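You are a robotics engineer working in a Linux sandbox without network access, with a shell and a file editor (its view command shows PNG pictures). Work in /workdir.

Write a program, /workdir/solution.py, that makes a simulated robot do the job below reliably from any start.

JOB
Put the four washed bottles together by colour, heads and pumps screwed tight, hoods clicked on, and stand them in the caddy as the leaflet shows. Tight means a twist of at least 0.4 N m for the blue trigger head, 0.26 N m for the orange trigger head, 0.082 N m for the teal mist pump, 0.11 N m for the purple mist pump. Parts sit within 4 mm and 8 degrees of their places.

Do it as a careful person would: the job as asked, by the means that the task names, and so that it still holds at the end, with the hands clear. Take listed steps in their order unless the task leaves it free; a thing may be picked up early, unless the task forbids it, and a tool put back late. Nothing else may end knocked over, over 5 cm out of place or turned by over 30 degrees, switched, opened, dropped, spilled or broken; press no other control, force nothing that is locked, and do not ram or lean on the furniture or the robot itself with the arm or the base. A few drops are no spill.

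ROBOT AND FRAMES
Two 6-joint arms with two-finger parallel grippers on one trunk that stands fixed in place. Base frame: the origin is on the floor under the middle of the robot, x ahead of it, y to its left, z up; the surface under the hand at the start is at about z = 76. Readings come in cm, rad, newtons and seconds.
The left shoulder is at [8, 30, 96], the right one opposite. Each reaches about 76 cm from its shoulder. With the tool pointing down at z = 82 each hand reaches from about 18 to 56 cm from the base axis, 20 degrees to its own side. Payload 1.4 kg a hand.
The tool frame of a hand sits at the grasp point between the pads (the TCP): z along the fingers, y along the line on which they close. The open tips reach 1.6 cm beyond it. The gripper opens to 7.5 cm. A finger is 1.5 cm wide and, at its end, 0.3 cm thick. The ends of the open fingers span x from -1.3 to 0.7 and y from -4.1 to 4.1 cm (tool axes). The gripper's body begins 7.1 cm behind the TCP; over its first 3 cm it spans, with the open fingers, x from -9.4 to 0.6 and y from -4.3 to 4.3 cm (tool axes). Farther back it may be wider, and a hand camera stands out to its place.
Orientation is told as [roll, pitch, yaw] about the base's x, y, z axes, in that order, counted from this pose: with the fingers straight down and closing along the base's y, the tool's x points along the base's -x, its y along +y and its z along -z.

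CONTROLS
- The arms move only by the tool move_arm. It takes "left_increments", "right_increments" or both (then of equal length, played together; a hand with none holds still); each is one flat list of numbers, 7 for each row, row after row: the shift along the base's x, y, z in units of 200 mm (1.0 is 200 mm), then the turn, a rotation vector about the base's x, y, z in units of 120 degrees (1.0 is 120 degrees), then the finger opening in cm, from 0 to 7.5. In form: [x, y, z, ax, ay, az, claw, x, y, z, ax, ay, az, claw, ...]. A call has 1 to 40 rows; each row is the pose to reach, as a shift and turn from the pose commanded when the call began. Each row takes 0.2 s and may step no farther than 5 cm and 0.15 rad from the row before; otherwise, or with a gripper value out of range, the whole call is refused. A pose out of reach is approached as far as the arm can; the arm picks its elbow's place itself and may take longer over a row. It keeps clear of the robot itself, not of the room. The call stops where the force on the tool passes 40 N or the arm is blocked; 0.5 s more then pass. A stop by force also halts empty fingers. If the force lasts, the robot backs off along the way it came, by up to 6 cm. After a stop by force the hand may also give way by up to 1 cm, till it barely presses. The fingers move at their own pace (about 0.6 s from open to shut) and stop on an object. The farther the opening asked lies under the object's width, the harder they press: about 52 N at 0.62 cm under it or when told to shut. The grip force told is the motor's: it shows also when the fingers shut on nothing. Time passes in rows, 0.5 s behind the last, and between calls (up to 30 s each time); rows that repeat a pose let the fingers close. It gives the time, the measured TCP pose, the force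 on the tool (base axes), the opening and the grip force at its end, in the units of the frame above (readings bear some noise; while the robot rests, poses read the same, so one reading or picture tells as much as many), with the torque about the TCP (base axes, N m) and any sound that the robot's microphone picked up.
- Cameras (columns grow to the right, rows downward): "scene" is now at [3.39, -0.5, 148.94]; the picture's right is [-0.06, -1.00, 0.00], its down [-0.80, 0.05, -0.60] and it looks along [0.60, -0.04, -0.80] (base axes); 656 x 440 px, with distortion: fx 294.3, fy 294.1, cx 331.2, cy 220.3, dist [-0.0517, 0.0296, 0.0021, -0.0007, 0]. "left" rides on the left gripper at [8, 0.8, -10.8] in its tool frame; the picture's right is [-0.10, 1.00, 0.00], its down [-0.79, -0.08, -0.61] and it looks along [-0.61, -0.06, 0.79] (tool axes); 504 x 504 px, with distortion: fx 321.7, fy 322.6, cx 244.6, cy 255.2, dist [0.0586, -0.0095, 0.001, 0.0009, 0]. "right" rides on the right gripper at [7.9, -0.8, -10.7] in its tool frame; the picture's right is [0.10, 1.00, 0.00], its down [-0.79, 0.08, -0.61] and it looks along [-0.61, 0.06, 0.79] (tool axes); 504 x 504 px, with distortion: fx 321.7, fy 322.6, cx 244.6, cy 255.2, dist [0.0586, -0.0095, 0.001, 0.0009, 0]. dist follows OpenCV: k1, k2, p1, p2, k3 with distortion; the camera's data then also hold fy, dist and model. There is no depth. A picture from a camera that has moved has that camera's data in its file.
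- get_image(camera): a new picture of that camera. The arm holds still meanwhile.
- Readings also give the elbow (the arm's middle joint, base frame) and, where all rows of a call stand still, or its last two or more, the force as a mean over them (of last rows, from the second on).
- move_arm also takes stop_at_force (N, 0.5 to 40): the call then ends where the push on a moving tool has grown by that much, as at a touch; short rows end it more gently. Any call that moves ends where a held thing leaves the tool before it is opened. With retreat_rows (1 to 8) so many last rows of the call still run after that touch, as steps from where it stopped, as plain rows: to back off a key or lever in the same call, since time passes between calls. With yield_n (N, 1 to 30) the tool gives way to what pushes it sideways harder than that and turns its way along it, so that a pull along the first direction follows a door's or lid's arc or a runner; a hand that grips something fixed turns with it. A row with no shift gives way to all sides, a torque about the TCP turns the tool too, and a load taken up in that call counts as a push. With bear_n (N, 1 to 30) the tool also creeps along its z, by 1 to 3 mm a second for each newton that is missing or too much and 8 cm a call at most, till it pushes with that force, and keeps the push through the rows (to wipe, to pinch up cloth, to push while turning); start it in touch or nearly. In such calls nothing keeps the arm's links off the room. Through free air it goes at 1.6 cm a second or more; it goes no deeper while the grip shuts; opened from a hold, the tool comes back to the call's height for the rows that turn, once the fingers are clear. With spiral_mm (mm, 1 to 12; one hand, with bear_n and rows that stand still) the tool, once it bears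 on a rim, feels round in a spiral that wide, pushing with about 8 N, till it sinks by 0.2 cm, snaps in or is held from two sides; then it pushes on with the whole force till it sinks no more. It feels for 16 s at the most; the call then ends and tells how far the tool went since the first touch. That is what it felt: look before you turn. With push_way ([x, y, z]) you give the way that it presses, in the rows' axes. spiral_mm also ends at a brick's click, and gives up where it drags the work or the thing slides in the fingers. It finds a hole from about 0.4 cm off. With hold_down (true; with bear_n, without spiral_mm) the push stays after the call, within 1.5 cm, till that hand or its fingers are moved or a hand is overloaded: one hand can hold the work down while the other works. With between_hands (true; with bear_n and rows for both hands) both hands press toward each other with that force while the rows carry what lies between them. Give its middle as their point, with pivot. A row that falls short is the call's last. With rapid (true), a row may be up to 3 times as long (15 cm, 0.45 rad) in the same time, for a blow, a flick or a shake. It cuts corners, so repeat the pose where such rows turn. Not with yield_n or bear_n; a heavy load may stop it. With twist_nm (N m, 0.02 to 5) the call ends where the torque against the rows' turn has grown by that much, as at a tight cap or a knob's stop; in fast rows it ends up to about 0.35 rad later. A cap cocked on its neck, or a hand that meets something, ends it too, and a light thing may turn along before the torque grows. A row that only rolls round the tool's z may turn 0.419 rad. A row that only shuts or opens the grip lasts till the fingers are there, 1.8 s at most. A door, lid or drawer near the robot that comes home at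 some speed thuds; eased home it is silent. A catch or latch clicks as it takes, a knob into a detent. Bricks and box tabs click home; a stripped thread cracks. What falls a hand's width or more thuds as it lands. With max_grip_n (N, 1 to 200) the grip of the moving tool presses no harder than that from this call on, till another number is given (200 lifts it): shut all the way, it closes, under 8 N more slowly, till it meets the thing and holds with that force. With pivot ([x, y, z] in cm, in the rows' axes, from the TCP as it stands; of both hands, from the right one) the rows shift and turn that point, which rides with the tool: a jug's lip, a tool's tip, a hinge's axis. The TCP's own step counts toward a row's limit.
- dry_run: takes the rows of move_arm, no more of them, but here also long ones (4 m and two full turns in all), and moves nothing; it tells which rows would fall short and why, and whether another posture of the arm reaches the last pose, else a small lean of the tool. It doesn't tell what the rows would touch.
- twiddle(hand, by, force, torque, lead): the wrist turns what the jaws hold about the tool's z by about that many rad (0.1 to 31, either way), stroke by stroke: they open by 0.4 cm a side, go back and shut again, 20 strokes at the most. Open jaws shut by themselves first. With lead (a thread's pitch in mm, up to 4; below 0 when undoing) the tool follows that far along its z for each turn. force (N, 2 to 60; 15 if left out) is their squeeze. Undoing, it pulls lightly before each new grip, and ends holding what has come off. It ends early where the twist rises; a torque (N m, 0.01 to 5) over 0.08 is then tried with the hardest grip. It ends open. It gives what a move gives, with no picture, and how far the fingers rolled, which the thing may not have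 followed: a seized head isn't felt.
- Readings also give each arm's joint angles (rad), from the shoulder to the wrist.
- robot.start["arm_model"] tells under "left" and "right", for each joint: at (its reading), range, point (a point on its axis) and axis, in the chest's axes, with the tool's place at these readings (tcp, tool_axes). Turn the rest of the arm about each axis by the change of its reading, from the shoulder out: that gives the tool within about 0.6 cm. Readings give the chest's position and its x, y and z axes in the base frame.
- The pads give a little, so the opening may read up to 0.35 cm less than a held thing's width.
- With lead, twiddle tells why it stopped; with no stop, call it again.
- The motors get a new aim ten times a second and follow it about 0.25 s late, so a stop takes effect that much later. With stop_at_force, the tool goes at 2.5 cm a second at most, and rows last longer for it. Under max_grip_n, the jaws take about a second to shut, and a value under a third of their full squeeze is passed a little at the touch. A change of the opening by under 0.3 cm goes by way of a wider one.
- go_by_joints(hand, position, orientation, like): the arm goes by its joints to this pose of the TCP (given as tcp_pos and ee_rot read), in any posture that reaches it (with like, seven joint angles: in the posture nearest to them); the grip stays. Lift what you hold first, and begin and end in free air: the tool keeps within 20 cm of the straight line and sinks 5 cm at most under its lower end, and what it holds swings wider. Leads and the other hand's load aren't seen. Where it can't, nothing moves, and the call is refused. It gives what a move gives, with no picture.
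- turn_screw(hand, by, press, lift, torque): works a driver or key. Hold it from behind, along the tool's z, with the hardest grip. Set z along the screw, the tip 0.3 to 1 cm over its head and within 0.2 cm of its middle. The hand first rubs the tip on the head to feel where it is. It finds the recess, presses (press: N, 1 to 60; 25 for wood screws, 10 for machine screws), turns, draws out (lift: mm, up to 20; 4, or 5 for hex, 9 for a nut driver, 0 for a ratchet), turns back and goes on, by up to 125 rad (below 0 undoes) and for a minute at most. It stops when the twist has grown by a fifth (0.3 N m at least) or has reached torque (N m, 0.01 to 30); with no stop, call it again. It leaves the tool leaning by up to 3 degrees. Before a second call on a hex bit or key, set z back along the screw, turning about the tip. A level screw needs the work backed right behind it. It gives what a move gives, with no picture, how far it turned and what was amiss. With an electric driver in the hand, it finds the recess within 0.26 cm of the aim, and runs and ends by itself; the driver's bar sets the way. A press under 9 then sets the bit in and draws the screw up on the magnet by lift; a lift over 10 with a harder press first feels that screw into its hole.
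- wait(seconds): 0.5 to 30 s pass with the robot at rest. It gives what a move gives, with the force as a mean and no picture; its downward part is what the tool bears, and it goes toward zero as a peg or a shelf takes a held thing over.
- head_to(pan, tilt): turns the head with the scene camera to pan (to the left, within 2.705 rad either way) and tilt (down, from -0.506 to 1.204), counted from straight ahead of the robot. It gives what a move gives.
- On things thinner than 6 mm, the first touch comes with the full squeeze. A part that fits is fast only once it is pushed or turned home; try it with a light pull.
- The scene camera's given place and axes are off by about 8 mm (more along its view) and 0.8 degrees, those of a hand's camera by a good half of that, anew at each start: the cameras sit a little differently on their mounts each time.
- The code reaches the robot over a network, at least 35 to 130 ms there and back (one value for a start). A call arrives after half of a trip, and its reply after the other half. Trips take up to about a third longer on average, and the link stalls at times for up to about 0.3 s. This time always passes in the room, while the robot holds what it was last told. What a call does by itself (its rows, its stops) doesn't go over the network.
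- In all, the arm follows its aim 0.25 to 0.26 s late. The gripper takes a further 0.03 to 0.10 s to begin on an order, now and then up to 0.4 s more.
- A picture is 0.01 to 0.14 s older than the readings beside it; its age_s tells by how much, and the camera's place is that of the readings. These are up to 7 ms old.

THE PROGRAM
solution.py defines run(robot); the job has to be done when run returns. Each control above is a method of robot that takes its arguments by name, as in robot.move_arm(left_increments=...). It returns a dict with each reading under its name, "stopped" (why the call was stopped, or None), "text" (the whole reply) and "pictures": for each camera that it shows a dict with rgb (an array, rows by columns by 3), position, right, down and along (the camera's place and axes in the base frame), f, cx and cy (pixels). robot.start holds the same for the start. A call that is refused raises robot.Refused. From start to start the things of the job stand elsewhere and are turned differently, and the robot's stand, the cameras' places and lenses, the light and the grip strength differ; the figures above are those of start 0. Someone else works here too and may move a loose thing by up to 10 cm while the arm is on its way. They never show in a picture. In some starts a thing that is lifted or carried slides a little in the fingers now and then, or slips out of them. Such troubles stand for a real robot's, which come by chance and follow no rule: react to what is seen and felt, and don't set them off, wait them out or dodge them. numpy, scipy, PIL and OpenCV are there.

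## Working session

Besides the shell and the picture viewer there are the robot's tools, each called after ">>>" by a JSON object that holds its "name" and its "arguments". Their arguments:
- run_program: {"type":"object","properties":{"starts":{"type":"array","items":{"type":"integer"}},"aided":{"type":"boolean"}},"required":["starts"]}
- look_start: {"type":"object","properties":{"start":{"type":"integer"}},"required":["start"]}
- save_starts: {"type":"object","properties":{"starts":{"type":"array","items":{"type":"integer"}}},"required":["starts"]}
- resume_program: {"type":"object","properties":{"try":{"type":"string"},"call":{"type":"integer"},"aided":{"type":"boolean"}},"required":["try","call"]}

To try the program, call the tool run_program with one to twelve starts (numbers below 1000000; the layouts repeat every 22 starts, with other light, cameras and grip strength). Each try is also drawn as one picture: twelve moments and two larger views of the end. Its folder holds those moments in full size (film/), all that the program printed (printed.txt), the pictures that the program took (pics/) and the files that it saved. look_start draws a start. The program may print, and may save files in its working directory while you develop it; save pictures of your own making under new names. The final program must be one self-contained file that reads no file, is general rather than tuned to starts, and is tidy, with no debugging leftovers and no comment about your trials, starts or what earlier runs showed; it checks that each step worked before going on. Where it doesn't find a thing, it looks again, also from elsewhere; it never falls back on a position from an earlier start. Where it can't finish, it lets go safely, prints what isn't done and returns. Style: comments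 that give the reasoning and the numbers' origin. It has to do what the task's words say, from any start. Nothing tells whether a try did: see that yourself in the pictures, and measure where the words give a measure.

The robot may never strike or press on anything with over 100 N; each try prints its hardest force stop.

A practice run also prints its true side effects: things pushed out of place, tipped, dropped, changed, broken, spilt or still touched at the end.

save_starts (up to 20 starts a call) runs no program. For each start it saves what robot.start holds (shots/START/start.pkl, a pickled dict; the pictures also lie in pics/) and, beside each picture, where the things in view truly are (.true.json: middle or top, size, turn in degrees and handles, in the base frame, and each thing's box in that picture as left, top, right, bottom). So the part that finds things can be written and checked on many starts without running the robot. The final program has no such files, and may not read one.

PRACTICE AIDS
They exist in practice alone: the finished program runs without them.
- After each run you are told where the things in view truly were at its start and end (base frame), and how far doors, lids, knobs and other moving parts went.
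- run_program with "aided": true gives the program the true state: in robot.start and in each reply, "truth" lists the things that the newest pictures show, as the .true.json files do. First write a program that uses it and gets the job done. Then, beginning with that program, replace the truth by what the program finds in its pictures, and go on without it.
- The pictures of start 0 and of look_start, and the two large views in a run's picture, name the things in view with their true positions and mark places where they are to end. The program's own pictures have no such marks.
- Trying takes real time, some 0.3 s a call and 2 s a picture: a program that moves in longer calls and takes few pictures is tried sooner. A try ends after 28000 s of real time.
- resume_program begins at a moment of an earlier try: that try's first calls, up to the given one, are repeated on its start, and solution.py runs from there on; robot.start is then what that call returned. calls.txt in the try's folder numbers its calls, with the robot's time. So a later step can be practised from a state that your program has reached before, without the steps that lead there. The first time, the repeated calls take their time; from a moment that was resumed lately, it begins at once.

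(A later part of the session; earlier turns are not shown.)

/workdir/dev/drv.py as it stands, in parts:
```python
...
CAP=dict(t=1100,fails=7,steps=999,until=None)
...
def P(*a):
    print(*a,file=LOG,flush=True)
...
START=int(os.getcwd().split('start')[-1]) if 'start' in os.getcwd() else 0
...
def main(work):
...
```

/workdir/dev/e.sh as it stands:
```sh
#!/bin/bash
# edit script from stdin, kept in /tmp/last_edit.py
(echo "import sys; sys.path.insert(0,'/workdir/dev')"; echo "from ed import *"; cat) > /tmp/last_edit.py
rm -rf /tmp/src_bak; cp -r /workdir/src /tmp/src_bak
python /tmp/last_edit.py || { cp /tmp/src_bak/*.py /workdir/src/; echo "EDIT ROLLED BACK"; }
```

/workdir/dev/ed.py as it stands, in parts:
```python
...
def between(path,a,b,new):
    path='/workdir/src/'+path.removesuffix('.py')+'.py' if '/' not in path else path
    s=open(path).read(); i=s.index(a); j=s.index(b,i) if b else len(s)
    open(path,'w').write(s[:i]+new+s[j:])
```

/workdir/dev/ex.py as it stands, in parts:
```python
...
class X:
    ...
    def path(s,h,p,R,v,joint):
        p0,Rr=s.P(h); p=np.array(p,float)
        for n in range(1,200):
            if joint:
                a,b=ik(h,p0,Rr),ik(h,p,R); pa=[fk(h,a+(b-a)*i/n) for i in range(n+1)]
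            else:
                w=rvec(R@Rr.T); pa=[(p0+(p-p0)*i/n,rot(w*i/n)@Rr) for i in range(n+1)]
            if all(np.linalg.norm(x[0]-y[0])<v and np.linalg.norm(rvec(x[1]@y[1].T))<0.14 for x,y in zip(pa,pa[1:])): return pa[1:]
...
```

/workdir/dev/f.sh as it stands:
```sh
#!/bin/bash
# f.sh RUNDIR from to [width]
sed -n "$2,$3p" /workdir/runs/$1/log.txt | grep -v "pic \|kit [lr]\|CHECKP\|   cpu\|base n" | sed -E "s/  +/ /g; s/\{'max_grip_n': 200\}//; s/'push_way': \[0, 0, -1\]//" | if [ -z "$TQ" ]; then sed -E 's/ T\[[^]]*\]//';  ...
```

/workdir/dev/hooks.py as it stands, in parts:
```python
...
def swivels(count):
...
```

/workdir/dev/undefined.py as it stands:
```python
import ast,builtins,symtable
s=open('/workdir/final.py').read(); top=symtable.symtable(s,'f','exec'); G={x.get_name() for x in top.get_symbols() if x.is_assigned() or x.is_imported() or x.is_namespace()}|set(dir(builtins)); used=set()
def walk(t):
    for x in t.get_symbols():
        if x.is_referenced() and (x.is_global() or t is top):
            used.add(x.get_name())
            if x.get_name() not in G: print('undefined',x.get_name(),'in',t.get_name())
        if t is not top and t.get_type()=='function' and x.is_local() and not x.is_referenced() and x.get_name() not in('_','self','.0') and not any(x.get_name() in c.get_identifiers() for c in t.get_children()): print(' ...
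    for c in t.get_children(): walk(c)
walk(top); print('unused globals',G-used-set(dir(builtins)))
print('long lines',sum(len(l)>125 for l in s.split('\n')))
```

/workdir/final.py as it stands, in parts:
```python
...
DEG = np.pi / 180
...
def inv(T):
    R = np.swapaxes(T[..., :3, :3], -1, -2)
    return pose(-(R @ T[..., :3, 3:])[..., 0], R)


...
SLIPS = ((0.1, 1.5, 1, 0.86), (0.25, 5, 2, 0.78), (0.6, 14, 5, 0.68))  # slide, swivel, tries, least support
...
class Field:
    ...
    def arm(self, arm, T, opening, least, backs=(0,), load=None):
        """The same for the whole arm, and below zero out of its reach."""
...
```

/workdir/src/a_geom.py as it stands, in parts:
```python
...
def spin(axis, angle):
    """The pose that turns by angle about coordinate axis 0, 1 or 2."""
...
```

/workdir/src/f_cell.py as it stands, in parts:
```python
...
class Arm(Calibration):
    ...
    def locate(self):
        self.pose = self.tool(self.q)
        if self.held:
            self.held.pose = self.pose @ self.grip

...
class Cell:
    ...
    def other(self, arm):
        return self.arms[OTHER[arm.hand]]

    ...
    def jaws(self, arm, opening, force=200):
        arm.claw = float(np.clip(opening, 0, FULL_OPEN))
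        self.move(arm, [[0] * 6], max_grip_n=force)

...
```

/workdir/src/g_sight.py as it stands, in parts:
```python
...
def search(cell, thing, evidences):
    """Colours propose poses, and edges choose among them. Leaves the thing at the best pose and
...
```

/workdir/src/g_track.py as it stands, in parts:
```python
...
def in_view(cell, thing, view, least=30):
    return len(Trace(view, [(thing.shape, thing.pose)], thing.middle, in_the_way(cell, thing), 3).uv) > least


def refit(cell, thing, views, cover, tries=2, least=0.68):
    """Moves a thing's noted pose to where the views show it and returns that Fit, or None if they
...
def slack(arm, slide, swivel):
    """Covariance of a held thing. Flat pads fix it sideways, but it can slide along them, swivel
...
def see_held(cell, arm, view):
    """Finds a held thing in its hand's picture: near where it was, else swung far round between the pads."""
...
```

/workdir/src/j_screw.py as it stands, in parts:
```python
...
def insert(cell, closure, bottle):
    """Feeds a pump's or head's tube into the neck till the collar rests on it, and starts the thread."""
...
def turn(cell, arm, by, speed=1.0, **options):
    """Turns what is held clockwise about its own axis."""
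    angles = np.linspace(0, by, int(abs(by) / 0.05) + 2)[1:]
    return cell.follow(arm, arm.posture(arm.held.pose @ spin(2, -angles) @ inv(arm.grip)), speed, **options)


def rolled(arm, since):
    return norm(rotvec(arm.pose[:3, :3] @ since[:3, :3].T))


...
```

```bash
cd /workdir; dev/e.sh <<'E'
between('g_track','def see_held','def fit_base','''def see_held(cell, arm, view):
    """Finds a held thing in its hand's picture: near where it was, else swung far round between the
    pads. A stubby collar matches fairly well at a wrong angle, so only a good match ends the search."""
    trials = [(0, *slip) for slip in SLIPS] + [(way * far, 0.6, 14, 3, 0.8) for far in (30, 55, 80) for way in (1, -1)]
    grip, best = arm.grip, 0
    for swung, slide, swivel, tries, least in trials if in_view(cell, arm.held, view) else ():
        arm.held.pose = arm.pose @ spin(1, swung * DEG) @ grip
        fit = best < 0.84 and refit(cell, arm.held, [view], slack(arm, slide, swivel), tries, max(least, best + 0.1))
        if fit:
            arm.grip, best = inv(arm.pose) @ arm.held.pose, fit.support
    arm.locate()
    return best > 0


''')
E
cat >> dev/hooks.py <<'E'
def jams(counts):
    plain=lib.screw_home
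    def screw_home(cell,arm,start,width):
        c=arm.held.colour
        if not counts.get(c): return plain(cell,arm,start,width)
        counts[c]-=1; P('   HOOK jam',c); cell.jaws(cell.other(arm),0,30); before=arm.pose; turn(cell,arm,0.6); arm.held.turned+=rolled(arm,before)
    lib.screw_home=screw_home
E
cat > solution.py <<'E'
import sys
sys.path.insert(0,'/workdir/dev')
from hooks import *
CAP.update(t=2900,fails=10)
if START==81: jams(dict(purple=2,blue=2,orange=1)); swivels(2)
run=main(lib.run)
E
python dev/undefined.py | tail -3; cd dev; timeout 500 python w5.py 0:o 3:o 2>&1 | tail -20
```

```text
unused local what work
unused globals {'run', 'finger'}
long lines 12
0 orange head [ 11.7 -33.7  78.5] [ 0.4  -0.91  0.03]
   FAILED neither a grasp nor a push frees the orange head 9s
3 orange head [ 11.5 -32.9  78.3] [ 0.55 -0.84 -0.01]
   FAILED neither a grasp nor a push frees the orange head 9s
```

>>> {"name": "run_program", "arguments": {"starts": [88,69,82,80,81,76], "aided": true}}

```text
start 88: the program ran to its end; ended at 1845 s after 1002 calls; force stops 0; side effects: none; picture: runs/032_start88/film.png
truly, at the start (base frame, cm): blue sprayer body middle [42.0, 21.7, 82.4], turned -70.0 degrees; teal mister body middle [34.8, 6.4, 81.0], turned -31.0 degrees; purple mister body middle [41.7, 35.1, 81.0], turned -114.0 degrees; orange sprayer body middle [49.7, 36.5, 82.4], turned 51.0 degrees; blue trigger head middle [55.4, -20.0, 84.7], turned 0.0 degrees; orange trigger head middle [58.9, -29.9, 78.1], turned 24.0 degrees; teal mist pump middle [45.5, -20.0, 82.6], turned -90.0 degrees; purple mist pump middle [45.5, -27.0, 82.6], turned -90.0 degrees; teal spray hood middle [35.6, -13.3, 77.8], turned 3.0 degrees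; purple spray hood middle [33.3, -23.3, 77.8], turned 51.0 degrees; left bench drawer middle [49.8, 23.0, 63.3], slid to 0.0 (shut 0.0, open 31.0); right bench drawer middle [49.8, -39.0, 63.3], slid to 0.0 (shut 0.0, open 31.0); brown work mat middle [47.5, 0.0, 81.3], turned -90.0 degrees; bottle caddy middle [49.5, 0.0, 78.4], turned -90.0 degrees; bottle leaflet middle [73.5, -15.0, 89.3], turned -90.0 degrees; sponge middle [70.0, 53.0, 77.6]
truly, at the end (base frame, cm): blue sprayer body middle [49.3, 10.3, 83.2], turned 113.0 degrees; teal mister body middle [49.6, 2.8, 81.8], turned -153.0 degrees; purple mister body middle [49.6, -2.9, 81.8], turned -105.0 degrees; orange sprayer body middle [49.5, -10.2, 83.2], turned -16.0 degrees; blue trigger head middle [49.4, 10.9, 85.8], turned -90.0 degrees; orange trigger head middle [49.5, -9.6, 85.8], turned -89.0 degrees; teal mist pump middle [49.6, 2.8, 83.3], turned -126.0 degrees; purple mist pump middle [49.6, -2.9, 83.3], turned 106.0 degrees; teal spray hood middle [49.6, 2.8, 87.7], turned -112.0 degrees; purple spray hood middle [49.6, -2.9, 87.7], turned -27.0 degrees; blue gym shorts middle [50.7, 72.9, 79.5], its own corners (two of the hem, then the upper outer ends) [[51.9, 77.2, 76.1], [40.2, 76.5, 76.1], [39.0, 65.6, 76.5], [53.6, 63.1, 76.2]], the middle of its top edge [43.3, 70.3, 76.2], 18% lying open
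truly, parts that move: left bench drawer slides from 0 (shut) to 310 (open) mm: 0 at the start, 0 to 0 on the way, 0 at the end; right bench drawer slides from 0 (shut) to 310 (open) mm: 0 at the start, 0 to 0 on the way, 0 at the end; kitchen scale tare button slides from 0 (shut) to 2 (open) mm: -0 at the start, -0 to -0 on the way, -0 at the end
the purple body is not where it was; trying again
the purple hood does not go over its pump; trying again
the purple hood does not go over its pump; trying again
the right hand met something: out of reach; trying again
All four bottles stand finished in the caddy.

start 69: the program ran to its end; ended at 1502 s after 765 calls; force stops 0; side effects: none; picture: runs/032_start69/film.png
truly, at the start (base frame, cm): blue sprayer body middle [57.2, 5.3, 82.4], turned -50.0 degrees; teal mister body middle [35.9, -16.3, 81.0], turned -129.0 degrees; purple mister body middle [29.9, 8.3, 81.0], turned -41.0 degrees; orange sprayer body middle [28.2, -3.4, 82.4], turned 130.0 degrees; blue trigger head middle [50.4, -30.0, 84.7], turned 0.0 degrees; orange trigger head middle [53.0, -39.5, 78.2], turned 34.0 degrees; teal mist pump middle [40.5, -30.0, 82.6], turned -90.0 degrees; purple mist pump middle [40.5, -37.0, 82.6], turned -90.0 degrees; teal spray hood middle [31.0, -27.0, 77.8], turned -179.0 degrees; purple spray hood middle [35.0, -34.7, 77.8], turned -111.0 degrees; brown work mat middle [42.5, -10.0, 81.3], turned -90.0 degrees; bottle caddy middle [44.5, -10.0, 78.4], turned -90.0 degrees; bottle leaflet middle [68.5, -25.0, 89.3], turned -90.0 degrees; sponge middle [65.0, 43.0, 77.6]; left bench drawer middle [44.8, 13.0, 63.3], slid to 0.0 (shut 0.0, open 31.0); right bench drawer middle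 [44.8, -49.0, 63.3], slid to 0.0 (shut 0.0, open 31.0)
truly, at the end (base frame, cm): blue sprayer body middle [44.5, 0.3, 83.2], turned 49.0 degrees; teal mister body middle [44.6, -7.3, 81.8], turned 34.0 degrees; purple mister body middle [44.5, -12.9, 81.8], turned 14.0 degrees; orange sprayer body middle [44.5, -20.3, 83.2], turned -153.0 degrees; blue trigger head middle [44.5, 0.9, 85.8], turned -90.0 degrees; orange trigger head middle [44.6, -19.7, 85.8], turned -91.0 degrees; teal mist pump middle [44.6, -7.3, 83.3], turned -27.0 degrees; purple mist pump middle [44.5, -12.9, 83.3], turned 150.0 degrees; teal spray hood middle [44.6, -7.3, 87.7], turned 3.0 degrees; purple spray hood middle [44.5, -12.9, 87.7], turned 94.0 degrees; blue gym shorts middle [45.7, 62.9, 79.5], its own corners (two of the hem, then the upper outer ends) [[46.9, 67.2, 76.1], [35.2, 66.5, 76.1], [34.0, 55.6, 76.5], [48.6, 53.1, 76.2]], the middle of its top edge [38.3, 60.3, 76.2], 18% lying open
truly, parts that move: left bench drawer slides from 0 (shut) to 310 (open) mm: 0 at the start, 0 to 0 on the way, 0 at the end; right bench drawer slides from 0 (shut) to 310 (open) mm: 0 at the start, 0 to 0 on the way, 0 at the end; kitchen scale tare button slides from 0 (shut) to 2 (open) mm: -0 at the start, -0 to -0 on the way, -0 at the end
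All four bottles stand finished in the caddy.

start 82: the program ran to its end; ended at 1208 s after 687 calls; force stops 0; side effects: none; picture: runs/032_start82/film.png
truly, at the start (base frame, cm): blue sprayer body middle [55.2, 15.2, 82.4], turned 158.0 degrees; teal mister body middle [31.2, 0.0, 81.0], turned -29.0 degrees; purple mister body middle [56.0, 33.6, 81.0], turned -94.0 degrees; orange sprayer body middle [35.5, 35.4, 82.4], turned 106.0 degrees; blue trigger head middle [50.4, -20.0, 84.7], turned 0.0 degrees; orange trigger head middle [54.5, -33.4, 78.0], turned 9.0 degrees; teal mist pump middle [40.5, -20.0, 82.6], turned -90.0 degrees; purple mist pump middle [40.5, -27.0, 82.6], turned -90.0 degrees; teal spray hood middle [25.5, -15.3, 77.2], turned -75.0 degrees; purple spray hood middle [25.4, -19.8, 77.2], turned 10.0 degrees; left bench drawer middle [44.8, 23.0, 63.3], slid to 0.0 (shut 0.0, open 31.0); right bench drawer middle [44.8, -39.0, 63.3], slid to 0.0 (shut 0.0, open 31.0); bottle caddy middle [44.5, 0.0, 78.4], turned -90.0 degrees; brown work mat middle [42.5, 0.0, 81.3], turned -90.0 degrees; sponge middle [65.0, 53.0, 77.6]; bottle leaflet middle [68.5, -15.0, 89.3], turned -90.0 degrees
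truly, at the end (base frame, cm): blue sprayer body middle [44.6, 10.1, 83.2], turned -82.0 degrees; teal mister body middle [44.5, 2.9, 81.8], turned 75.0 degrees; purple mister body middle [44.4, -2.7, 81.8], turned 137.0 degrees; orange sprayer body middle [44.5, -10.2, 83.2], turned -111.0 degrees; blue trigger head middle [44.6, 10.7, 85.8], turned -91.0 degrees; orange trigger head middle [44.5, -9.5, 85.8], turned -91.0 degrees; teal mist pump middle [44.5, 2.9, 83.3], turned 166.0 degrees; purple mist pump middle [44.4, -2.7, 83.3], turned 152.0 degrees; teal spray hood middle [44.5, 2.9, 87.7], turned -30.0 degrees; purple spray hood middle [44.4, -2.7, 87.7], turned -97.0 degrees; blue gym shorts middle [45.7, 72.9, 79.5], its own corners (two of the hem, then the upper outer ends) [[46.9, 77.2, 76.1], [35.2, 76.5, 76.1], [34.0, 65.6, 76.5], [48.6, 63.1, 76.2]], the middle of its top edge [38.3, 70.3, 76.2], 18% lying open
truly, parts that move: left bench drawer slides from 0 (shut) to 310 (open) mm: 0 at the start, 0 to 0 on the way, 0 at the end; right bench drawer slides from 0 (shut) to 310 (open) mm: 0 at the start, 0 to 0 on the way, 0 at the end; kitchen scale tare button slides from 0 (shut) to 2 (open) mm: -0 at the start, -0 to -0 on the way, -0 at the end
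All four bottles stand finished in the caddy.

start 80: the program ran to its end; ended at 1274 s after 717 calls; force stops 0; side effects: none; picture: runs/032_start80/film.png
truly, at the start (base frame, cm): blue sprayer body middle [48.1, 15.4, 82.4], turned -173.0 degrees; teal mister body middle [33.3, -10.5, 81.0], turned -25.0 degrees; purple mister body middle [68.2, 21.7, 77.6], turned 89.0 degrees; orange sprayer body middle [46.7, 31.4, 82.4], turned 103.0 degrees; blue trigger head middle [53.7, -24.4, 82.9], turned -163.0 degrees; orange trigger head middle [51.3, -41.1, 78.5], turned -162.0 degrees; teal mist pump middle [45.4, -25.0, 82.6], turned -89.0 degrees; purple mist pump middle [45.5, -32.0, 82.6], turned -90.0 degrees; teal spray hood middle [34.6, -25.4, 77.8], turned 153.0 degrees; purple spray hood middle [41.0, -39.6, 77.8], turned 174.0 degrees; left bench drawer middle [49.8, 18.0, 63.3], slid to 0.0 (shut 0.0, open 31.0); right bench drawer middle [49.8, -44.0, 63.3], slid to 0.0 (shut 0.0, open 31.0); sponge middle [70.0, 48.0, 77.6]; bottle caddy middle [49.5, -5.0, 78.4], turned -90.0 degrees; brown work mat middle [47.5, -5.0, 81.3], turned -90.0 degrees; blue gym shorts middle [50.7, 67.9, 79.5], its own corners (two of the hem, then the upper outer ends) [[51.9, 72.2, 76.1], [40.2, 71.5, 76.1], [39.0, 60.6, 76.5], [53.6, 58.1, 76.2]], the middle of its top edge [43.3, 65.3, 76.2], 18% lying open
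truly, at the end (base frame, cm): blue sprayer body middle [49.5, 5.4, 83.2], turned -62.0 degrees; teal mister body middle [49.6, -2.3, 81.8], turned -40.0 degrees; purple mister body middle [49.5, -7.8, 81.8], turned -104.0 degrees; orange sprayer body middle [49.4, -15.3, 83.2], turned 100.0 degrees; blue trigger head middle [49.5, 6.0, 85.8], turned -90.0 degrees; orange trigger head middle [49.4, -14.7, 85.8], turned -90.0 degrees; teal mist pump middle [49.6, -2.3, 83.3], turned -17.0 degrees; purple mist pump middle [49.5, -7.8, 83.3], turned 148.0 degrees; teal spray hood middle [49.6, -2.3, 87.7], turned 14.0 degrees; purple spray hood middle [49.5, -7.8, 87.7], turned -134.0 degrees; blue gym shorts middle [50.7, 67.9, 79.5], its own corners (two of the hem, then the upper outer ends) [[51.9, 72.2, 76.1], [40.2, 71.5, 76.1], [39.0, 60.6, 76.5], [53.6, 58.1, 76.2]], the middle of its top edge [43.3, 65.3, 76.2], 18% lying open
truly, parts that move: left bench drawer slides from 0 (shut) to 310 (open) mm: 0 at the start, 0 to 0 on the way, 0 at the end; right bench drawer slides from 0 (shut) to 310 (open) mm: 0 at the start, 0 to 0 on the way, 0 at the end
All four bottles stand finished in the caddy.

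start 81: the program ran to its end; ended at 1415 s after 704 calls; force stops 0; side effects: none; picture: runs/032_start81/film.png
truly, at the start (base frame, cm): blue sprayer body middle [53.8, -1.5, 82.4], turned -52.0 degrees; teal mister body middle [28.7, -25.6, 81.0], turned -163.0 degrees; purple mister body middle [36.8, 7.4, 81.0], turned -121.0 degrees; orange sprayer body middle [29.9, 0.1, 82.4], turned -38.0 degrees; blue trigger head middle [50.4, -35.0, 84.7], turned 0.0 degrees; orange trigger head middle [47.1, -51.6, 79.0], turned -122.0 degrees; teal mist pump middle [40.5, -35.0, 82.6], turned -90.0 degrees; purple mist pump middle [40.5, -42.0, 82.6], turned -90.0 degrees; teal spray hood middle [32.4, -37.8, 77.8], turned -114.0 degrees; purple spray hood middle [35.1, -46.4, 77.8], turned 35.0 degrees; sponge middle [65.0, 38.0, 77.6]; blue gym shorts middle [45.7, 57.9, 79.5], its own corners (two of the hem, then the upper outer ends) [[46.9, 62.2, 76.1], [35.2, 61.5, 76.1], [34.0, 50.6, 76.5], [48.6, 48.1, 76.2]], the middle of its top edge [38.3, 55.3, 76.2], 18% lying open; left bench drawer middle [44.8, 8.0, 63.3], slid to 0.0 (shut 0.0, open 31.0); right bench drawer middle [44.8, -54.0, 63.3], slid to 0.0 (shut 0.0, open 31.0)
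truly, at the end (base frame, cm): 
truly, parts that move: left bench drawer slides from 0 (shut) to 310 (open) mm: 0 at the start, 0 to 0 on the way, 0 at the end; right bench drawer slides from 0 (shut) to 310 (open) mm: 0 at the start, 0 to 0 on the way, 0 at the end; kitchen scale tare button slides from 0 (shut) to 2 (open) mm: -0 at the start, -0 to -0 on the way, -0 at the end; soap pump slides from 0 (shut) to 13 (open) mm: -0 at the start, -0 to -0 on the way, -0 at the end
the thread of the purple bottle stops too early
the thread of the purple bottle stops too early
the purple pump does not come off; trying again
the purple pump does not come off; trying again
the right hand does not see the purple bottle; trying again
the purple bottle is not where it was; trying again
the thread of the blue bottle stops too early
the thread of the blue bottle stops too early
the blue head does not come off; trying again
the blue body is not where it was; trying again
the right arm stopped on its way: out of reach; trying again
the right hand met something: out of reach; trying again
the blue head is not where it was; trying again
the purple bottle is not where it was; trying again
dev stop: failure cap

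start 76: the program ran to its end; ended at 1689 s after 903 calls; force stops 0; side effects: none; picture: runs/032_start76/film.png
truly, at the start (base frame, cm): blue sprayer body middle [58.8, 19.0, 82.4], turned 72.0 degrees; teal mister body middle [39.7, 23.2, 81.0], turned 11.0 degrees; purple mister body middle [38.8, 32.0, 81.0], turned -86.0 degrees; orange sprayer body middle [40.4, 8.7, 82.4], turned 103.0 degrees; blue trigger head middle [58.7, -22.9, 78.9], turned 166.0 degrees; orange trigger head middle [59.0, -39.0, 78.1], turned 24.0 degrees; teal mist pump middle [45.5, -25.0, 82.6], turned -90.0 degrees; purple mist pump middle [45.5, -32.0, 82.6], turned -90.0 degrees; teal spray hood middle [39.2, -21.4, 77.8], turned 115.0 degrees; purple spray hood middle [34.1, -29.2, 77.8], turned 167.0 degrees; bottle caddy middle [49.5, -5.0, 78.4], turned -90.0 degrees; brown work mat middle [47.5, -5.0, 81.3], turned -90.0 degrees; left bench drawer middle [49.8, 18.0, 63.3], slid to 0.0 (shut 0.0, open 31.0); right bench drawer middle [49.8, -44.0, 63.3], slid to 0.0 (shut 0.0, open 31.0)
truly, at the end (base frame, cm): blue sprayer body middle [49.6, 5.1, 83.2], turned -110.0 degrees; teal mister body middle [49.5, -2.3, 81.8], turned -2.0 degrees; purple mister body middle [49.4, -7.8, 81.8], turned -171.0 degrees; orange sprayer body middle [49.4, -15.3, 83.2], turned -177.0 degrees; blue trigger head middle [49.6, 5.7, 85.8], turned -91.0 degrees; orange trigger head middle [49.4, -14.7, 85.8], turned -89.0 degrees; teal mist pump middle [49.5, -2.3, 83.3], turned -6.0 degrees; purple mist pump middle [49.4, -7.8, 83.3], turned -150.0 degrees; teal spray hood middle [49.5, -2.3, 87.7], turned -98.0 degrees; purple spray hood middle [49.4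, -7.8, 87.7], turned 119.0 degrees; blue gym shorts middle [50.7, 67.9, 79.5], its own corners (two of the hem, then the upper outer ends) [[51.9, 72.2, 76.1], [40.3, 71.5, 76.1], [39.1, 60.6, 76.5], [53.7, 58.1, 76.2]], the middle of its top edge [43.3, 65.3, 76.2], 18% lying open
truly, parts that move: left bench drawer slides from 0 (shut) to 310 (open) mm: 0 at the start, 0 to 0 on the way, 0 at the end; right bench drawer slides from 0 (shut) to 310 (open) mm: 0 at the start, 0 to 0 on the way, 0 at the end; kitchen scale tare button slides from 0 (shut) to 2 (open) mm: -0 at the start, -0 to -0 on the way, -0 at the end
the orange head is not where it was; trying again
the orange head does not show in the fingers; trying again
the right arm cannot go straight there; trying again
All four bottles stand finished in the caddy.
```

```bash
cd /workdir; grep -n "STEP\|FAILED\|BUG\|PUSH\|HOOK\|hanging\|MISSING" runs/032_start81/log.txt | cut -c1-170
```

```text
39:   STEP screw the teal pump on
69:   HOOK swivel teal pump True [ 0.    0.   -0.   -0.03  0.05 -0.01]
132:   hanging, standing [np.float64(0.9062500000000001), np.float64(0.5625790139064478)]
133:   STEP tighten the teal pump
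175:   STEP put the teal hood on
227:   STEP stand the teal bottle in the caddy
279:   STEP screw the purple pump on
345:   HOOK swivel purple pump True [ 0.01  0.   -0.01 -0.02  0.06  0.  ]
408:   hanging, standing [np.float64(1.0), np.float64(0.4669421487603307)]
409:   STEP tighten the purple pump
427:   HOOK jam purple
434:   STEP tighten the purple pump
450:   HOOK jam purple
457:   STEP undo the jammed thread of the purple bottle
476:   STEP undo the jammed thread of the purple bottle
511:   hanging, standing [np.float64(1.0), np.float64(0.6446153846153846)]
512:   FAILED the purple pump does not come off
514:   STEP undo the jammed thread of the purple bottle
532:   STEP undo the jammed thread of the purple bottle
566:   hanging, standing [np.float64(1.0), np.float64(0.09967141292442502)]
567:   FAILED the purple pump does not come off
569:   STEP undo the jammed thread of the purple bottle
587:   STEP undo the jammed thread of the purple bottle
620:   hanging, standing [np.float64(0.48275862068965525), np.float64(0.7025411061285505)]
648:   hanging, standing [np.float64(0.7454545454545455), np.float64(0.09918319719953332)]
649:   STEP tighten the purple pump
669:   FAILED the right hand does not see the purple bottle
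710:   purple bottle MISSING
714:   FAILED the purple bottle is not where it was
826:   STEP screw the blue head on
1041:   STEP screw the blue head on
1075:   hanging, standing [np.float64(0.9861111111111112), np.float64(0.4903703703703706)]
1076:   STEP tighten the blue head
1097:   HOOK jam blue
1104:   STEP tighten the blue head
1123:   HOOK jam blue
1130:   STEP undo the jammed thread of the blue bottle
1151:   STEP undo the jammed thread of the blue bottle
1187:   hanging, standing [np.float64(1.0), np.float64(0.15000000000000008)]
1188:   FAILED the blue head does not come off
1190:   STEP undo the jammed thread of the blue bottle
1207:   STEP undo the jammed thread of the blue bottle
1239:   hanging, standing [np.float64(0.16250000000000003), np.float64(0.3395303326810177)]
1243:   FAILED the blue body is not where it was
1247:   FAILED the right arm stopped on its way: out of reach
1257:   FAILED the right hand met something: out of reach
1276:   blue head MISSING
1280:   FAILED the blue head is not where it was
1295:   STEP tighten the purple pump
1306:   FAILED the purple bottle is not where it was
```

```bash
cd /workdir; grep -n "STEP\|FAILED\|BUG\|PUSH\|HOOK\|MISSING" runs/032_start88/log.txt | cut -c1-150;  grep -n "FAILED\|BUG\|PUSH\|HOOK\|MISSING" runs/032_start76/log.txt | cut -c1-150
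```

```text
38:   STEP screw the teal pump on
106:   STEP screw the teal pump on
142:   STEP tighten the teal pump
189:   STEP put the teal hood on
250:   STEP stand the teal bottle in the caddy
309:   STEP screw the purple pump on
350:   purple body MISSING
354:   FAILED the purple body is not where it was
364:   STEP screw the purple pump on
484:   STEP tighten the purple pump
527:   STEP put the purple hood on
577:   FAILED the purple hood does not go over its pump
580:   STEP put the purple hood on
597:   FAILED the purple hood does not go over its pump
616:   STEP screw the blue head on
684:   PUSH orange head right [ 14.51 -35.99  78.31] [ 0.69  0.36 -0.63] [-1.15  4.87  0.  ] [  7.47 -30.2   78.75] [ 0.83 -0.55  0.08]
715:   STEP screw the blue head on
719:   PUSH orange head right [  8.45 -37.13  78.03] [ 0.43  0.13 -0.89] [4.95 3.4  0.  ] [  7.79 -30.15  78.47] [ 0.97  0.2  -0.15]
750:   STEP screw the blue head on
754:   PUSH orange head right [  9.18 -28.65  78.77] [ 0.61  0.1  -0.79] [-1.15 -1.64  0.  ] [  6.99 -32.38  78.55] [ 0.84  0.51 -0.21]
779:   STEP screw the blue head on
783:   PUSH orange head right [ 14.5  -33.49  77.58] [ 0.5   0.34 -0.8 ] [-2.45  1.73  0.  ] [  5.34 -31.17  78.55] [ 0.9   0.38 -0.21]
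804:   STEP screw the blue head on
808:   PUSH orange head right [  9.12 -25.75  77.71] [ 0.62 -0.02 -0.78] [-2.61 -1.49  0.  ] [  5.43 -33.03  78.58] [ 0.46  0.86 -0.21]
832:   STEP screw the blue head on
836:   PUSH orange head right [  7.75 -33.31  79.3 ] [ 0.56 -0.66 -0.5 ] [-3.97  0.48  0.  ] [  2.27 -32.47  78.5 ] [ 0.7   0.69 -0.17]
864:   STEP screw the blue head on
924:   STEP screw the blue head on
965:   STEP tighten the blue head
1035:   STEP stand the blue bottle in the caddy
1121:   STEP screw the orange head on
1340:   FAILED the right hand met something: out of reach
1343:   STEP screw the orange head on
1433:   STEP screw the orange head on
1476:   STEP tighten the orange head
1541:   STEP stand the orange bottle in the caddy
1627:   STEP put the purple hood on
1669:   STEP stand the purple bottle in the caddy
1127:   FAILED the orange head is not where it was
1197:   FAILED the orange head does not show in the fingers
1234:   FAILED the right arm cannot go straight there
```

```bash
cd /workdir; dev/f.sh 032_start81 587 720 165
```

```text
 STEP undo the jammed thread of the purple bottle
 PICK purple bottle left collar m6.4 op+2.2 z8.8 | tilt1 az50 p[-7.7 25.6 85.5] lw0.59
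 #332 t588.6 l n25 p[35.6, 10.9, 98.53] F[5.0, -2.4, 1.9] o4.58/0.0 
 #333 t589.9 l n3 p[36.67, 10.73, 99.41] F[-2.8, 1.7, -1.4] o4.58/0.1 
 #334 t590.7 l n1 p[36.68, 10.72, 99.42] F[-2.1, 0.8, -1.6] o4.58/0.0  
 fit88 purple bottle n111 sup0.97 d[0.1 0.05 0.05] r[-0.1 0.1 -0. ] -> [-7.59 25.68 76.65] ax[0. 0. 1.] TRUE err[ 0.02 -0.01 0.08] tilt0
 #336 t592.4 l n4 p[36.92, 10.87, 89.84] F[2.5, -1.7, 1.5] o4.58/0.1 
 fit89 purple bottle n165 sup0.96 d[-0.01 0.04 0.14] r[ 0.1 0. -0. ] -> [-7.59 25.75 76.74] ax[ 0. -0. 1.] TRUE err[0.01 0.04 0.17] tilt0
 #338 t593.8 l n2 p[36.99, 11.03, 88.9] F[1.3, -1.1, 0.3] o4.58/0.1 
 #339 t594.8 l n2 p[37.02, 10.91, 87.88] F[-0.5, -0.9, 0.8] o4.58/0.0 
 #340 t596.4 l n3 p[36.94, 10.87, 85.37] F[0.8, 0.2, 2.1] o4.58/0.0 {'stop_at_force': 20} 
 #341 t598.1 l n1 p[36.95, 10.91, 85.34] F[1.2, -0.9, 2.1] o2.27/60.3  
 #342 t603.8 l n25 p[36.58, 11.1, 85.01] F[3.1, -1.8, 2.8] o2.27/60.3 
 fit90 purple pump n125 sup0.92 d[0.03 0.18 0.16] r[ 1. -0.6 -0. ] -> [-7.82 26.16 84.79] ax[-0.01 -0.02 1. ] TRUE err[-0.01 0.09 0.09] tilt0
 #344 t605.3 l n2 p[36.84, 10.88, 85.01] F[-4.6, 2.4, 0.5] o2.27/60.2 
 #345 t606.3 l n2 p[36.88, 10.8, 84.97] F[-2.9, 2.5, 3.1] o2.27/60.1 
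 #346 t607.4 l n2 p[36.83, 10.72, 85.02] F[1.7, -1.3, 2.9] o2.27/59.8 
 #347 t608.4 l n2 p[36.84, 10.76, 84.99] F[1.0, -0.3, 5.7] o2.27/59.7 
 #348 t609.8 l n4 p[36.86, 10.83, 84.98] F[2.2, -1.4, 5.1] o2.27/60.6 {'bear_n': 5, } 
 #349 t615.4 l n25 p[36.23, 10.95, 85.21] F[1.6, 2.5, 16.8] o2.27/60.5 {'bear_n': 16, } 
 #350 t617.2 l n5 p[35.95, 10.71, 85.15] F[-3.2, 3.5, 16.5] o2.27/59.9 {'bear_n': 16, } 
 #351 t619.0 l n4 p[36.82, 10.55, 87.22] F[0.0, 0.2, -1.1] o2.27/59.9 {'stop_at_force': 20} 
 fit91 purple pump n125 sup0.94 d[0.01 0.08 0.09] r[ 1.9 -0.1 -0. ] -> [-7.61 25.35 86.78] ax[ 0. -0.07 1. ] TRUE err[-0.01 -0.03 0.09] tilt4
 hanging, standing [np.float64(0.48275862068965525), np.float64(0.7025411061285505)]
 fit92 purple body n64 sup0.46 d[0.26 0.43 0.05] r[-0. 0.2 0. ] -> [-8.44 26.05 76.65] ax[0. 0. 1.] TRUE err[-0.33 0.15 -0.03] tilt6
 fit93 purple body n59 sup0.69 d[0.7 0.48 0.02] r[ 0.3 0.4 -0. ] -> [-8.02 26.12 76.62] ax[ 0.01 -0. 1. ] TRUE err[ 0.11 0.2 -0.06] tilt6
 fit94 purple body n59 sup0.71 d[0.71 0.52 0. ] r[0.3 0.3 0. ] -> [-8. 26.16 76.6 ] ax[ 0.01 -0. 1. ] TRUE err[ 0.12 0.24 -0.07] tilt6
 fit95 purple pump n129 sup0.95 d[-0. -0.02 0.03] r[ 0.4 -0.2 -0. ] -> [-7.6 25.33 86.81] ax[-0. -0.07 1. ] TRUE err[ 0. -0.03 0.12] tilt4
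 #354 t621.0 l n3 p[36.49, 11.37, 86.44] F[2.9, -1.9, -0.3] o2.27/59.7 
 #355 t622.0 l n2 p[36.58, 11.35, 86.3] F[1.5, -0.8, 0.3] o2.27/59.9 
 #356 t623.0 l n2 p[36.48, 11.3, 86.29] F[1.8, -0.4, -0.5] o2.27/59.8 
 #357 t624.1 l n2 p[36.49, 11.35, 86.29] F[0.3, -0.4, 0.2] o2.27/60.7 
 #358 t625.1 l n2 p[36.26, 11.25, 85.48] F[0.6, -0.5, 0.8] o2.27/60.2 {'stop_at_force': 20} 
 #359 t626.5 l n4 p[36.31, 11.3, 85.26] F[-1.6, 0.6, 5.3] o2.27/59.4 {'bear_n': 4, } 
 SEAT [0. 0. 0.] [ 0.01 -0.15 8.22]
 #360 t627.6 l n2 p[36.28, 11.26, 85.23] F[1.8, -0.3, 8.3] o2.27/60.0 
 fit96 purple pump n126 sup0.91 d[-0.01 0.01 -0.01] r[-0.2 -0.4 0. ] -> [-8.2 25.93 84.84] ax[0. 0.02 1. ] TRUE err[-0.01 0. 0.14] tilt2
 #362 t628.9 l n2 p[36.31, 11.16, 85.22] F[-2.4, 1.4, 6.6] o2.27/59.8 
 #363 t629.9 l n2 p[36.35, 11.21, 85.22] F[-1.9, 0.2, 7.1] o2.27/60.2 
 #364 t630.9 l n2 p[36.37, 11.3, 85.19] F[0.7, -0.4, 8.4] o2.27/60.2 
 #365 t632.3 l n4 p[36.37, 11.29, 85.21] F[-0.3, -0.4, 6.0] o2.27/60.0 {'bear_n': 5, } 
 #366 t638.0 l n25 p[35.01, 12.44, 85.09] F[-0.3, -2.6, 11.7] o2.27/59.9 {'bear_n': 10, } 
 #367 t639.6 l n5 p[34.96, 12.85, 84.99] F[-3.9, 0.8, 12.4] o2.27/59.7 {'bear_n': 10, } 
 #368 t641.4 l n4 p[36.56, 11.76, 87.33] F[-2.4, 1.8, -1.2] o2.27/60.0 {'stop_at_force': 20} 
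 fit97 purple pump n128 sup0.94 d[0.03 0.05 0.03] r[ 0.3 -0.6 0. ] -> [-7.82 26.68 87.2 ] ax[0.01 0.03 1. ] TRUE err[-0.03 0.12 0.2 ] tilt3
 hanging, standing [np.float64(0.7454545454545455), np.float64(0.09918319719953332)]
 STEP tighten the purple pump
 #370 t643.5 r n1 p[25.74, -54.87, 107.85] F[0.2, -0.5, 0.0] o7.48/0.0  
 #371 t651.1 l n35 p[42.75, 14.67, 96.08] F[-0.8, -0.6, 0.8] o2.27/60.2 
 fit98 purple bottle n181 sup0.52 d[ 0.07 0.04 -0.02] r[ 0.3 -0.5 0.5] -> [ 0.59 25.01 89.36] ax[-0.31 0.52 0.8 ] TRUE err[ 5.73 2.42 11.89] tilt0
 fit99 purple bottle n176 sup0.51 d[ 0.09 0.07 -0.02] r[ 0.8 -0.8 0.8] -> [ 0.63 25.08 89.35] ax[-0.31 0.51 0.8 ] TRUE err[ 5.75 2.46 11.88] tilt0
 fit100 purple bottle n180 sup0.52 d[ 0.09 0.07 -0.02] r[ 0.8 -0.8 0.8] -> [ 0.64 25.09 89.34] ax[-0.31 0.51 0.8 ] TRUE err[ 5.75 2.46 11.88] tilt0
 fit101 purple bottle n157 sup0.38 d[ 2.49 1. -2.21] r[ 35.7 -24.6 29.4] -> [ 3.14 26.91 87.72] ax[-0.53 0.22 0.82] TRUE err[ 7.31 2.98 10.36] tilt0
 fit102 purple bottle n168 sup0.64 d[0.25 1.16 0.58] r[ 6.6 -3.8 5.3] -> [ 3.55 30.45 90.06] ax[-0.65 -0.04 0.76] TRUE err[ 7.19 5.36 12.43] tilt0
 fit103 purple bottle n222 sup0.32 d[-0.16 -0.66 -0.22] r[ 0. -0.1 0.3] -> [-5.39 21.43 93.64] ax[0.38 0.88 0.28] TRUE err[ 2.78 0.43 13.87] tilt0
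 fit104 purple bottle n169 sup0.59 d[0.23 0.6 0.19] r[-5.8 4.7 -4.4] -> [ 4.14 31.61 90.33] ax[-0.68 -0.15 0.72] TRUE err[ 7.63 6.03 12.5 ] tilt0
 fit105 purple bottle n229 sup0.24 d[ 0.2 -0.64 -0.78] r[11.9 -8.5 9.2] -> [-6.18 21.9 94.68] ax[0.47 0.86 0.18] TRUE err[ 2.41 0.82 14.46] tilt0
 fit106 purple bottle n133 sup0.56 d[0.09 0.43 0.28] r[-7.9 5. -7.2] -> [ 4.38 34.09 92.43] ax[-0.74 -0.45 0.49] TRUE err[ 7.6 7.18 13.61] tilt0
 #373 t658.5 r n29 p[44.07, 6.3, 91.14] F[-0.4, -0.6, 3.0] o7.48/0.1 
 fit107 purple bottle n123 sup0.34 d[-0.09 0.15 -0.23] r[ 0.8 -0.5 0.6] -> [ 0.49 25.16 89.19] ax[-0.31 0.51 0.8 ] TRUE err[ 5.63 2.54 11.74] tilt0
 FAILED the right hand does not see the purple bottle
 #375 t665.7 r n29 p[25.62, -54.81, 107.82] F[-0.3, -2.1, 1.6] o7.48/0.1 
 #376 t672.6 l n31 p[43.22, 12.48, 88.68] F[1.4, -1.3, -1.2] o2.27/60.2 
 fit108 purple bottle n182 sup0.52 d[-0.01 -0.03 0.04] r[-0.5 0.2 0. ] -> [-1.3 27.4 80.65] ax[0. 0.01 1. ] TRUE err[5.22 2.56 4.08] tilt0
 fit109 purple bottle n168 sup0.51 d[ 0.05 -0.64 -0.15] r[-9.6 -0.5 0. ] -> [-1.18 25.91 80.55] ax[-0.01 0.17 0.99] TRUE err[5.29 1.77 3.91] tilt0
 fit110 purple bottle n152 sup0.77 d[ 0.07 -1.84 0.11] r[-24.7 -0.6 0.2] -> [-1.14 23.31 81.24] ax[-0.01 0.42 0.91] TRUE err[5.32 0.28 4.25] tilt0
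 fit111 purple bottle n209 sup0.42 d[ 0.01 -0.09 -0.36] r[-12.8 -1.1 -0.1] -> [-1.43 30.43 80.96] ax[ 0.02 -0.29 0.96] TRUE err[5.13 4.25 4.2 ] tilt0
 fit112 purple bottle n165 sup0.72 d[ 0.04 -1.27 0.46] r[-10.4 -0.1 -0.3] -> [-0.96 21.16 82.71] ax[-0.03 0.65 0.76] TRUE err[ 5.41 -0.87 5.07] tilt0
 fit113 purple bottle n193 sup0.33 d[ 0.15 -2.1 0.5 ] r[-10.1 -1. -0.5] -> [-1.44 31.58 84.08] ax[ 0.03 -0.7 0.71] TRUE err[5.21 3.57 6.23] tilt0
 fit114 purple bottle n161 sup0.75 d[-0.13 0.49 -0.77] r[27.6 2.5 -1.6] -> [-1.21 22.99 81.55] ax[-0. 0.46 0.89] TRUE err[5.27 0.14 4.48] tilt0
 fit115 purple bottle n216 sup0.22 d[ 0.06 -1.29 1.15] r[23.4 1.5 0.2] -> [-1.74 34.29 91.14] ax[ 0.07 -0.97 -0.23] TRUE err[5.05 5.09 9.13] tilt0
 fit116 purple bottle n145 sup0.62 d[ 0.02 -0.54 0.29] r[15.6 1.1 -0.5] -> [-0.75 18.97 86.29] ax[-0.05 0.9 0.43] TRUE err[ 5.52 -1.94 7.18] tilt0
 #378 t676.5 l n11 p[42.98, 13.32, 87.99] F[1.0, -1.3, -0.7] o2.27/60.3 
 #379 t677.5 l n2 p[42.99, 13.22, 87.88] F[4.0, -3.5, 0.2] o2.27/60.1 
 #380 t678.5 l n2 p[42.99, 13.34, 87.84] F[1.5, -0.2, 0.4] o2.27/59.5 
 fit117 purple bottle n162 sup0.60 d[-0.17 -0.14 0.02] r[-1.6 1.9 -0. ] -> [-1.71 27.09 79.43] ax[0.03 0.04 1. ] TRUE err[4.91 2.36 2.85] tilt0
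 fit118 purple bottle n164 sup0.60 d[-0.16 -0.15 0.04] r[-1.7 1.7 -0. ] -> [-1.69 27.08 79.45] ax[0.03 0.04 1. ] TRUE err[4.93 2.36 2.87] tilt0
 fit119 purple bottle n159 sup0.66 d[-0. -0.86 0.83] r[-10.1 0.3 -0. ] -> [-1.39 25.55 80.33] ax[0. 0.19 0.98] TRUE err[5.12 1.48 3.68] tilt0
 fit120 purple bottle n155 sup0.63 d[-0.01 -1.91 -0.78] r[-32.3 -1.6 0.1] -> [-1.45 26.9 78.88] ax[-0. 0.05 1. ] TRUE err[5.03 2.23 2.3 ] tilt0
 fit121 purple bottle n160 sup0.43 d[-0.03 0.35 -0.68] r[19.9 0.8 0.1] -> [-1.26 25.22 79.44] ax[-0.01 0.19 0.98] TRUE err[5.17 1.14 2.79] tilt0
 fit122 purple bottle n192 sup0.28 d[-0.08 0.3 -0.6 ] r[ 2.6 0. -0.1] -> [-1.85 35.2 82.4 ] ax[ 0.04 -0.84 0.55] TRUE err[4.84 6.59 3.81] tilt0
 fit123 purple bottle n148 sup0.54 d[-0.12 1.14 -2.73] r[50.8 2.1 -0.2] -> [-1.37 25.65 78.38] ax[-0.01 0.08 1. ] TRUE err[5.1 1.13 1.79] tilt0
 fit124 purple bottle n210 sup0.31 d[ 0.01 -0.01 -1.26] r[-30.9 -2. -0.6] -> [-1.78 35.05 82.29] ax[ 0.03 -0.75 0.66] TRUE err[4.88 6.85 4.24] tilt0
 fit125 purple bottle n118 sup0.58 d[ 0.16 -1.57 -0.3 ] r[12.5 0.5 0.1] -> [-0.91 17.87 85.62] ax[-0.04 0.93 0.37] TRUE err[ 5.42 -2.93 6.27] tilt0
 #382 t680.7 l n2 p[43.0, 13.54, 87.84] F[2.0, -1.6, -1.1] o2.27/61.2 
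 #383 t681.7 l n2 p[42.98, 13.5, 87.84] F[0.0, 0.8, -0.3] o2.27/60.1 
 #384 t682.7 l n2 p[42.89, 13.5, 87.92] F[2.7, -2.7, -0.1] o2.27/59.5 
 #385 t683.8 l n2 p[42.89, 13.48, 87.93] F[0.4, 0.4, 0.1] o2.27/60.0 
 #386 t685.3 l n3 p[43.18, 13.35, 85.98] F[5.0, -4.2, 0.5] o2.27/60.0 {'stop_at_force': 20} 
 #387 t686.4 l n2 p[43.06, 13.44, 85.44] F[1.9, -0.4, 0.2] o2.27/59.8 
 #388 t687.4 l n2 p[42.97, 13.44, 85.1] F[2.9, -2.4, -0.1] o2.27/59.6 {'stop_at_force': 20} 
 #389 t688.8 l n4 p[43.02, 13.38, 84.23] F[0.0, -1.0, 1.3] o2.27/60.5 {'bear_n': 3, } 
 #390 t689.9 l n1 p[43.02, 13.36, 84.21] F[0.1, -0.7, 3.1] o4.55/0.1  
 #391 t691.3 l n4 p[42.99, 12.27, 86.6] F[6.6, -4.6, -1.4] o4.55/0.0 
 purple bottle MISSING
 fit126 purple bottle n183 sup0.21 d[-0.27 0.25 0. ] r[-0.1 -0.1 -0. ] -> [-1.69 27.83 75.82] ax[-0. 0. 1.] TRUE err[ 4.8 2.94 -0.76] tilt0
 fit127 purple bottle n183 sup0.27 d[-0.39 0.32 -0.01] r[0. 0. 0.] -> [-1.82 27.92 75.81] ax[-0. -0. 1.] TRUE err[ 4.68 3.01 -0.77] tilt0
 fit128 purple bottle n170 sup0.37 d[ 1.62 0.76 -0.01] r[0.3 0.1 0. ] -> [ 0.18 28.39 75.81] ax[-0. -0.01 1. ] TRUE err[ 6.68 3.46 -0.77] tilt0
 FAILED the purple bottle is not where it was
 #393 t692.9 l n2 p[42.98, 12.16, 86.67] F[1.7, -0.7, 0.2] o4.55/0.0 {'stop_at_force': 25} ['left hand out of reach, approached as far as the arm can: row 2 (row 2: 
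 #394 t698.3 l n24 p[25.66, 54.82, 107.83] F[-1.8, 0.8, 0.2] o4.55/0.1 
 #396 t703.6 l n20 p[36.06, 23.81, 97.5] F[1.0, 1.0, 1.3] o4.55/0.0 
```

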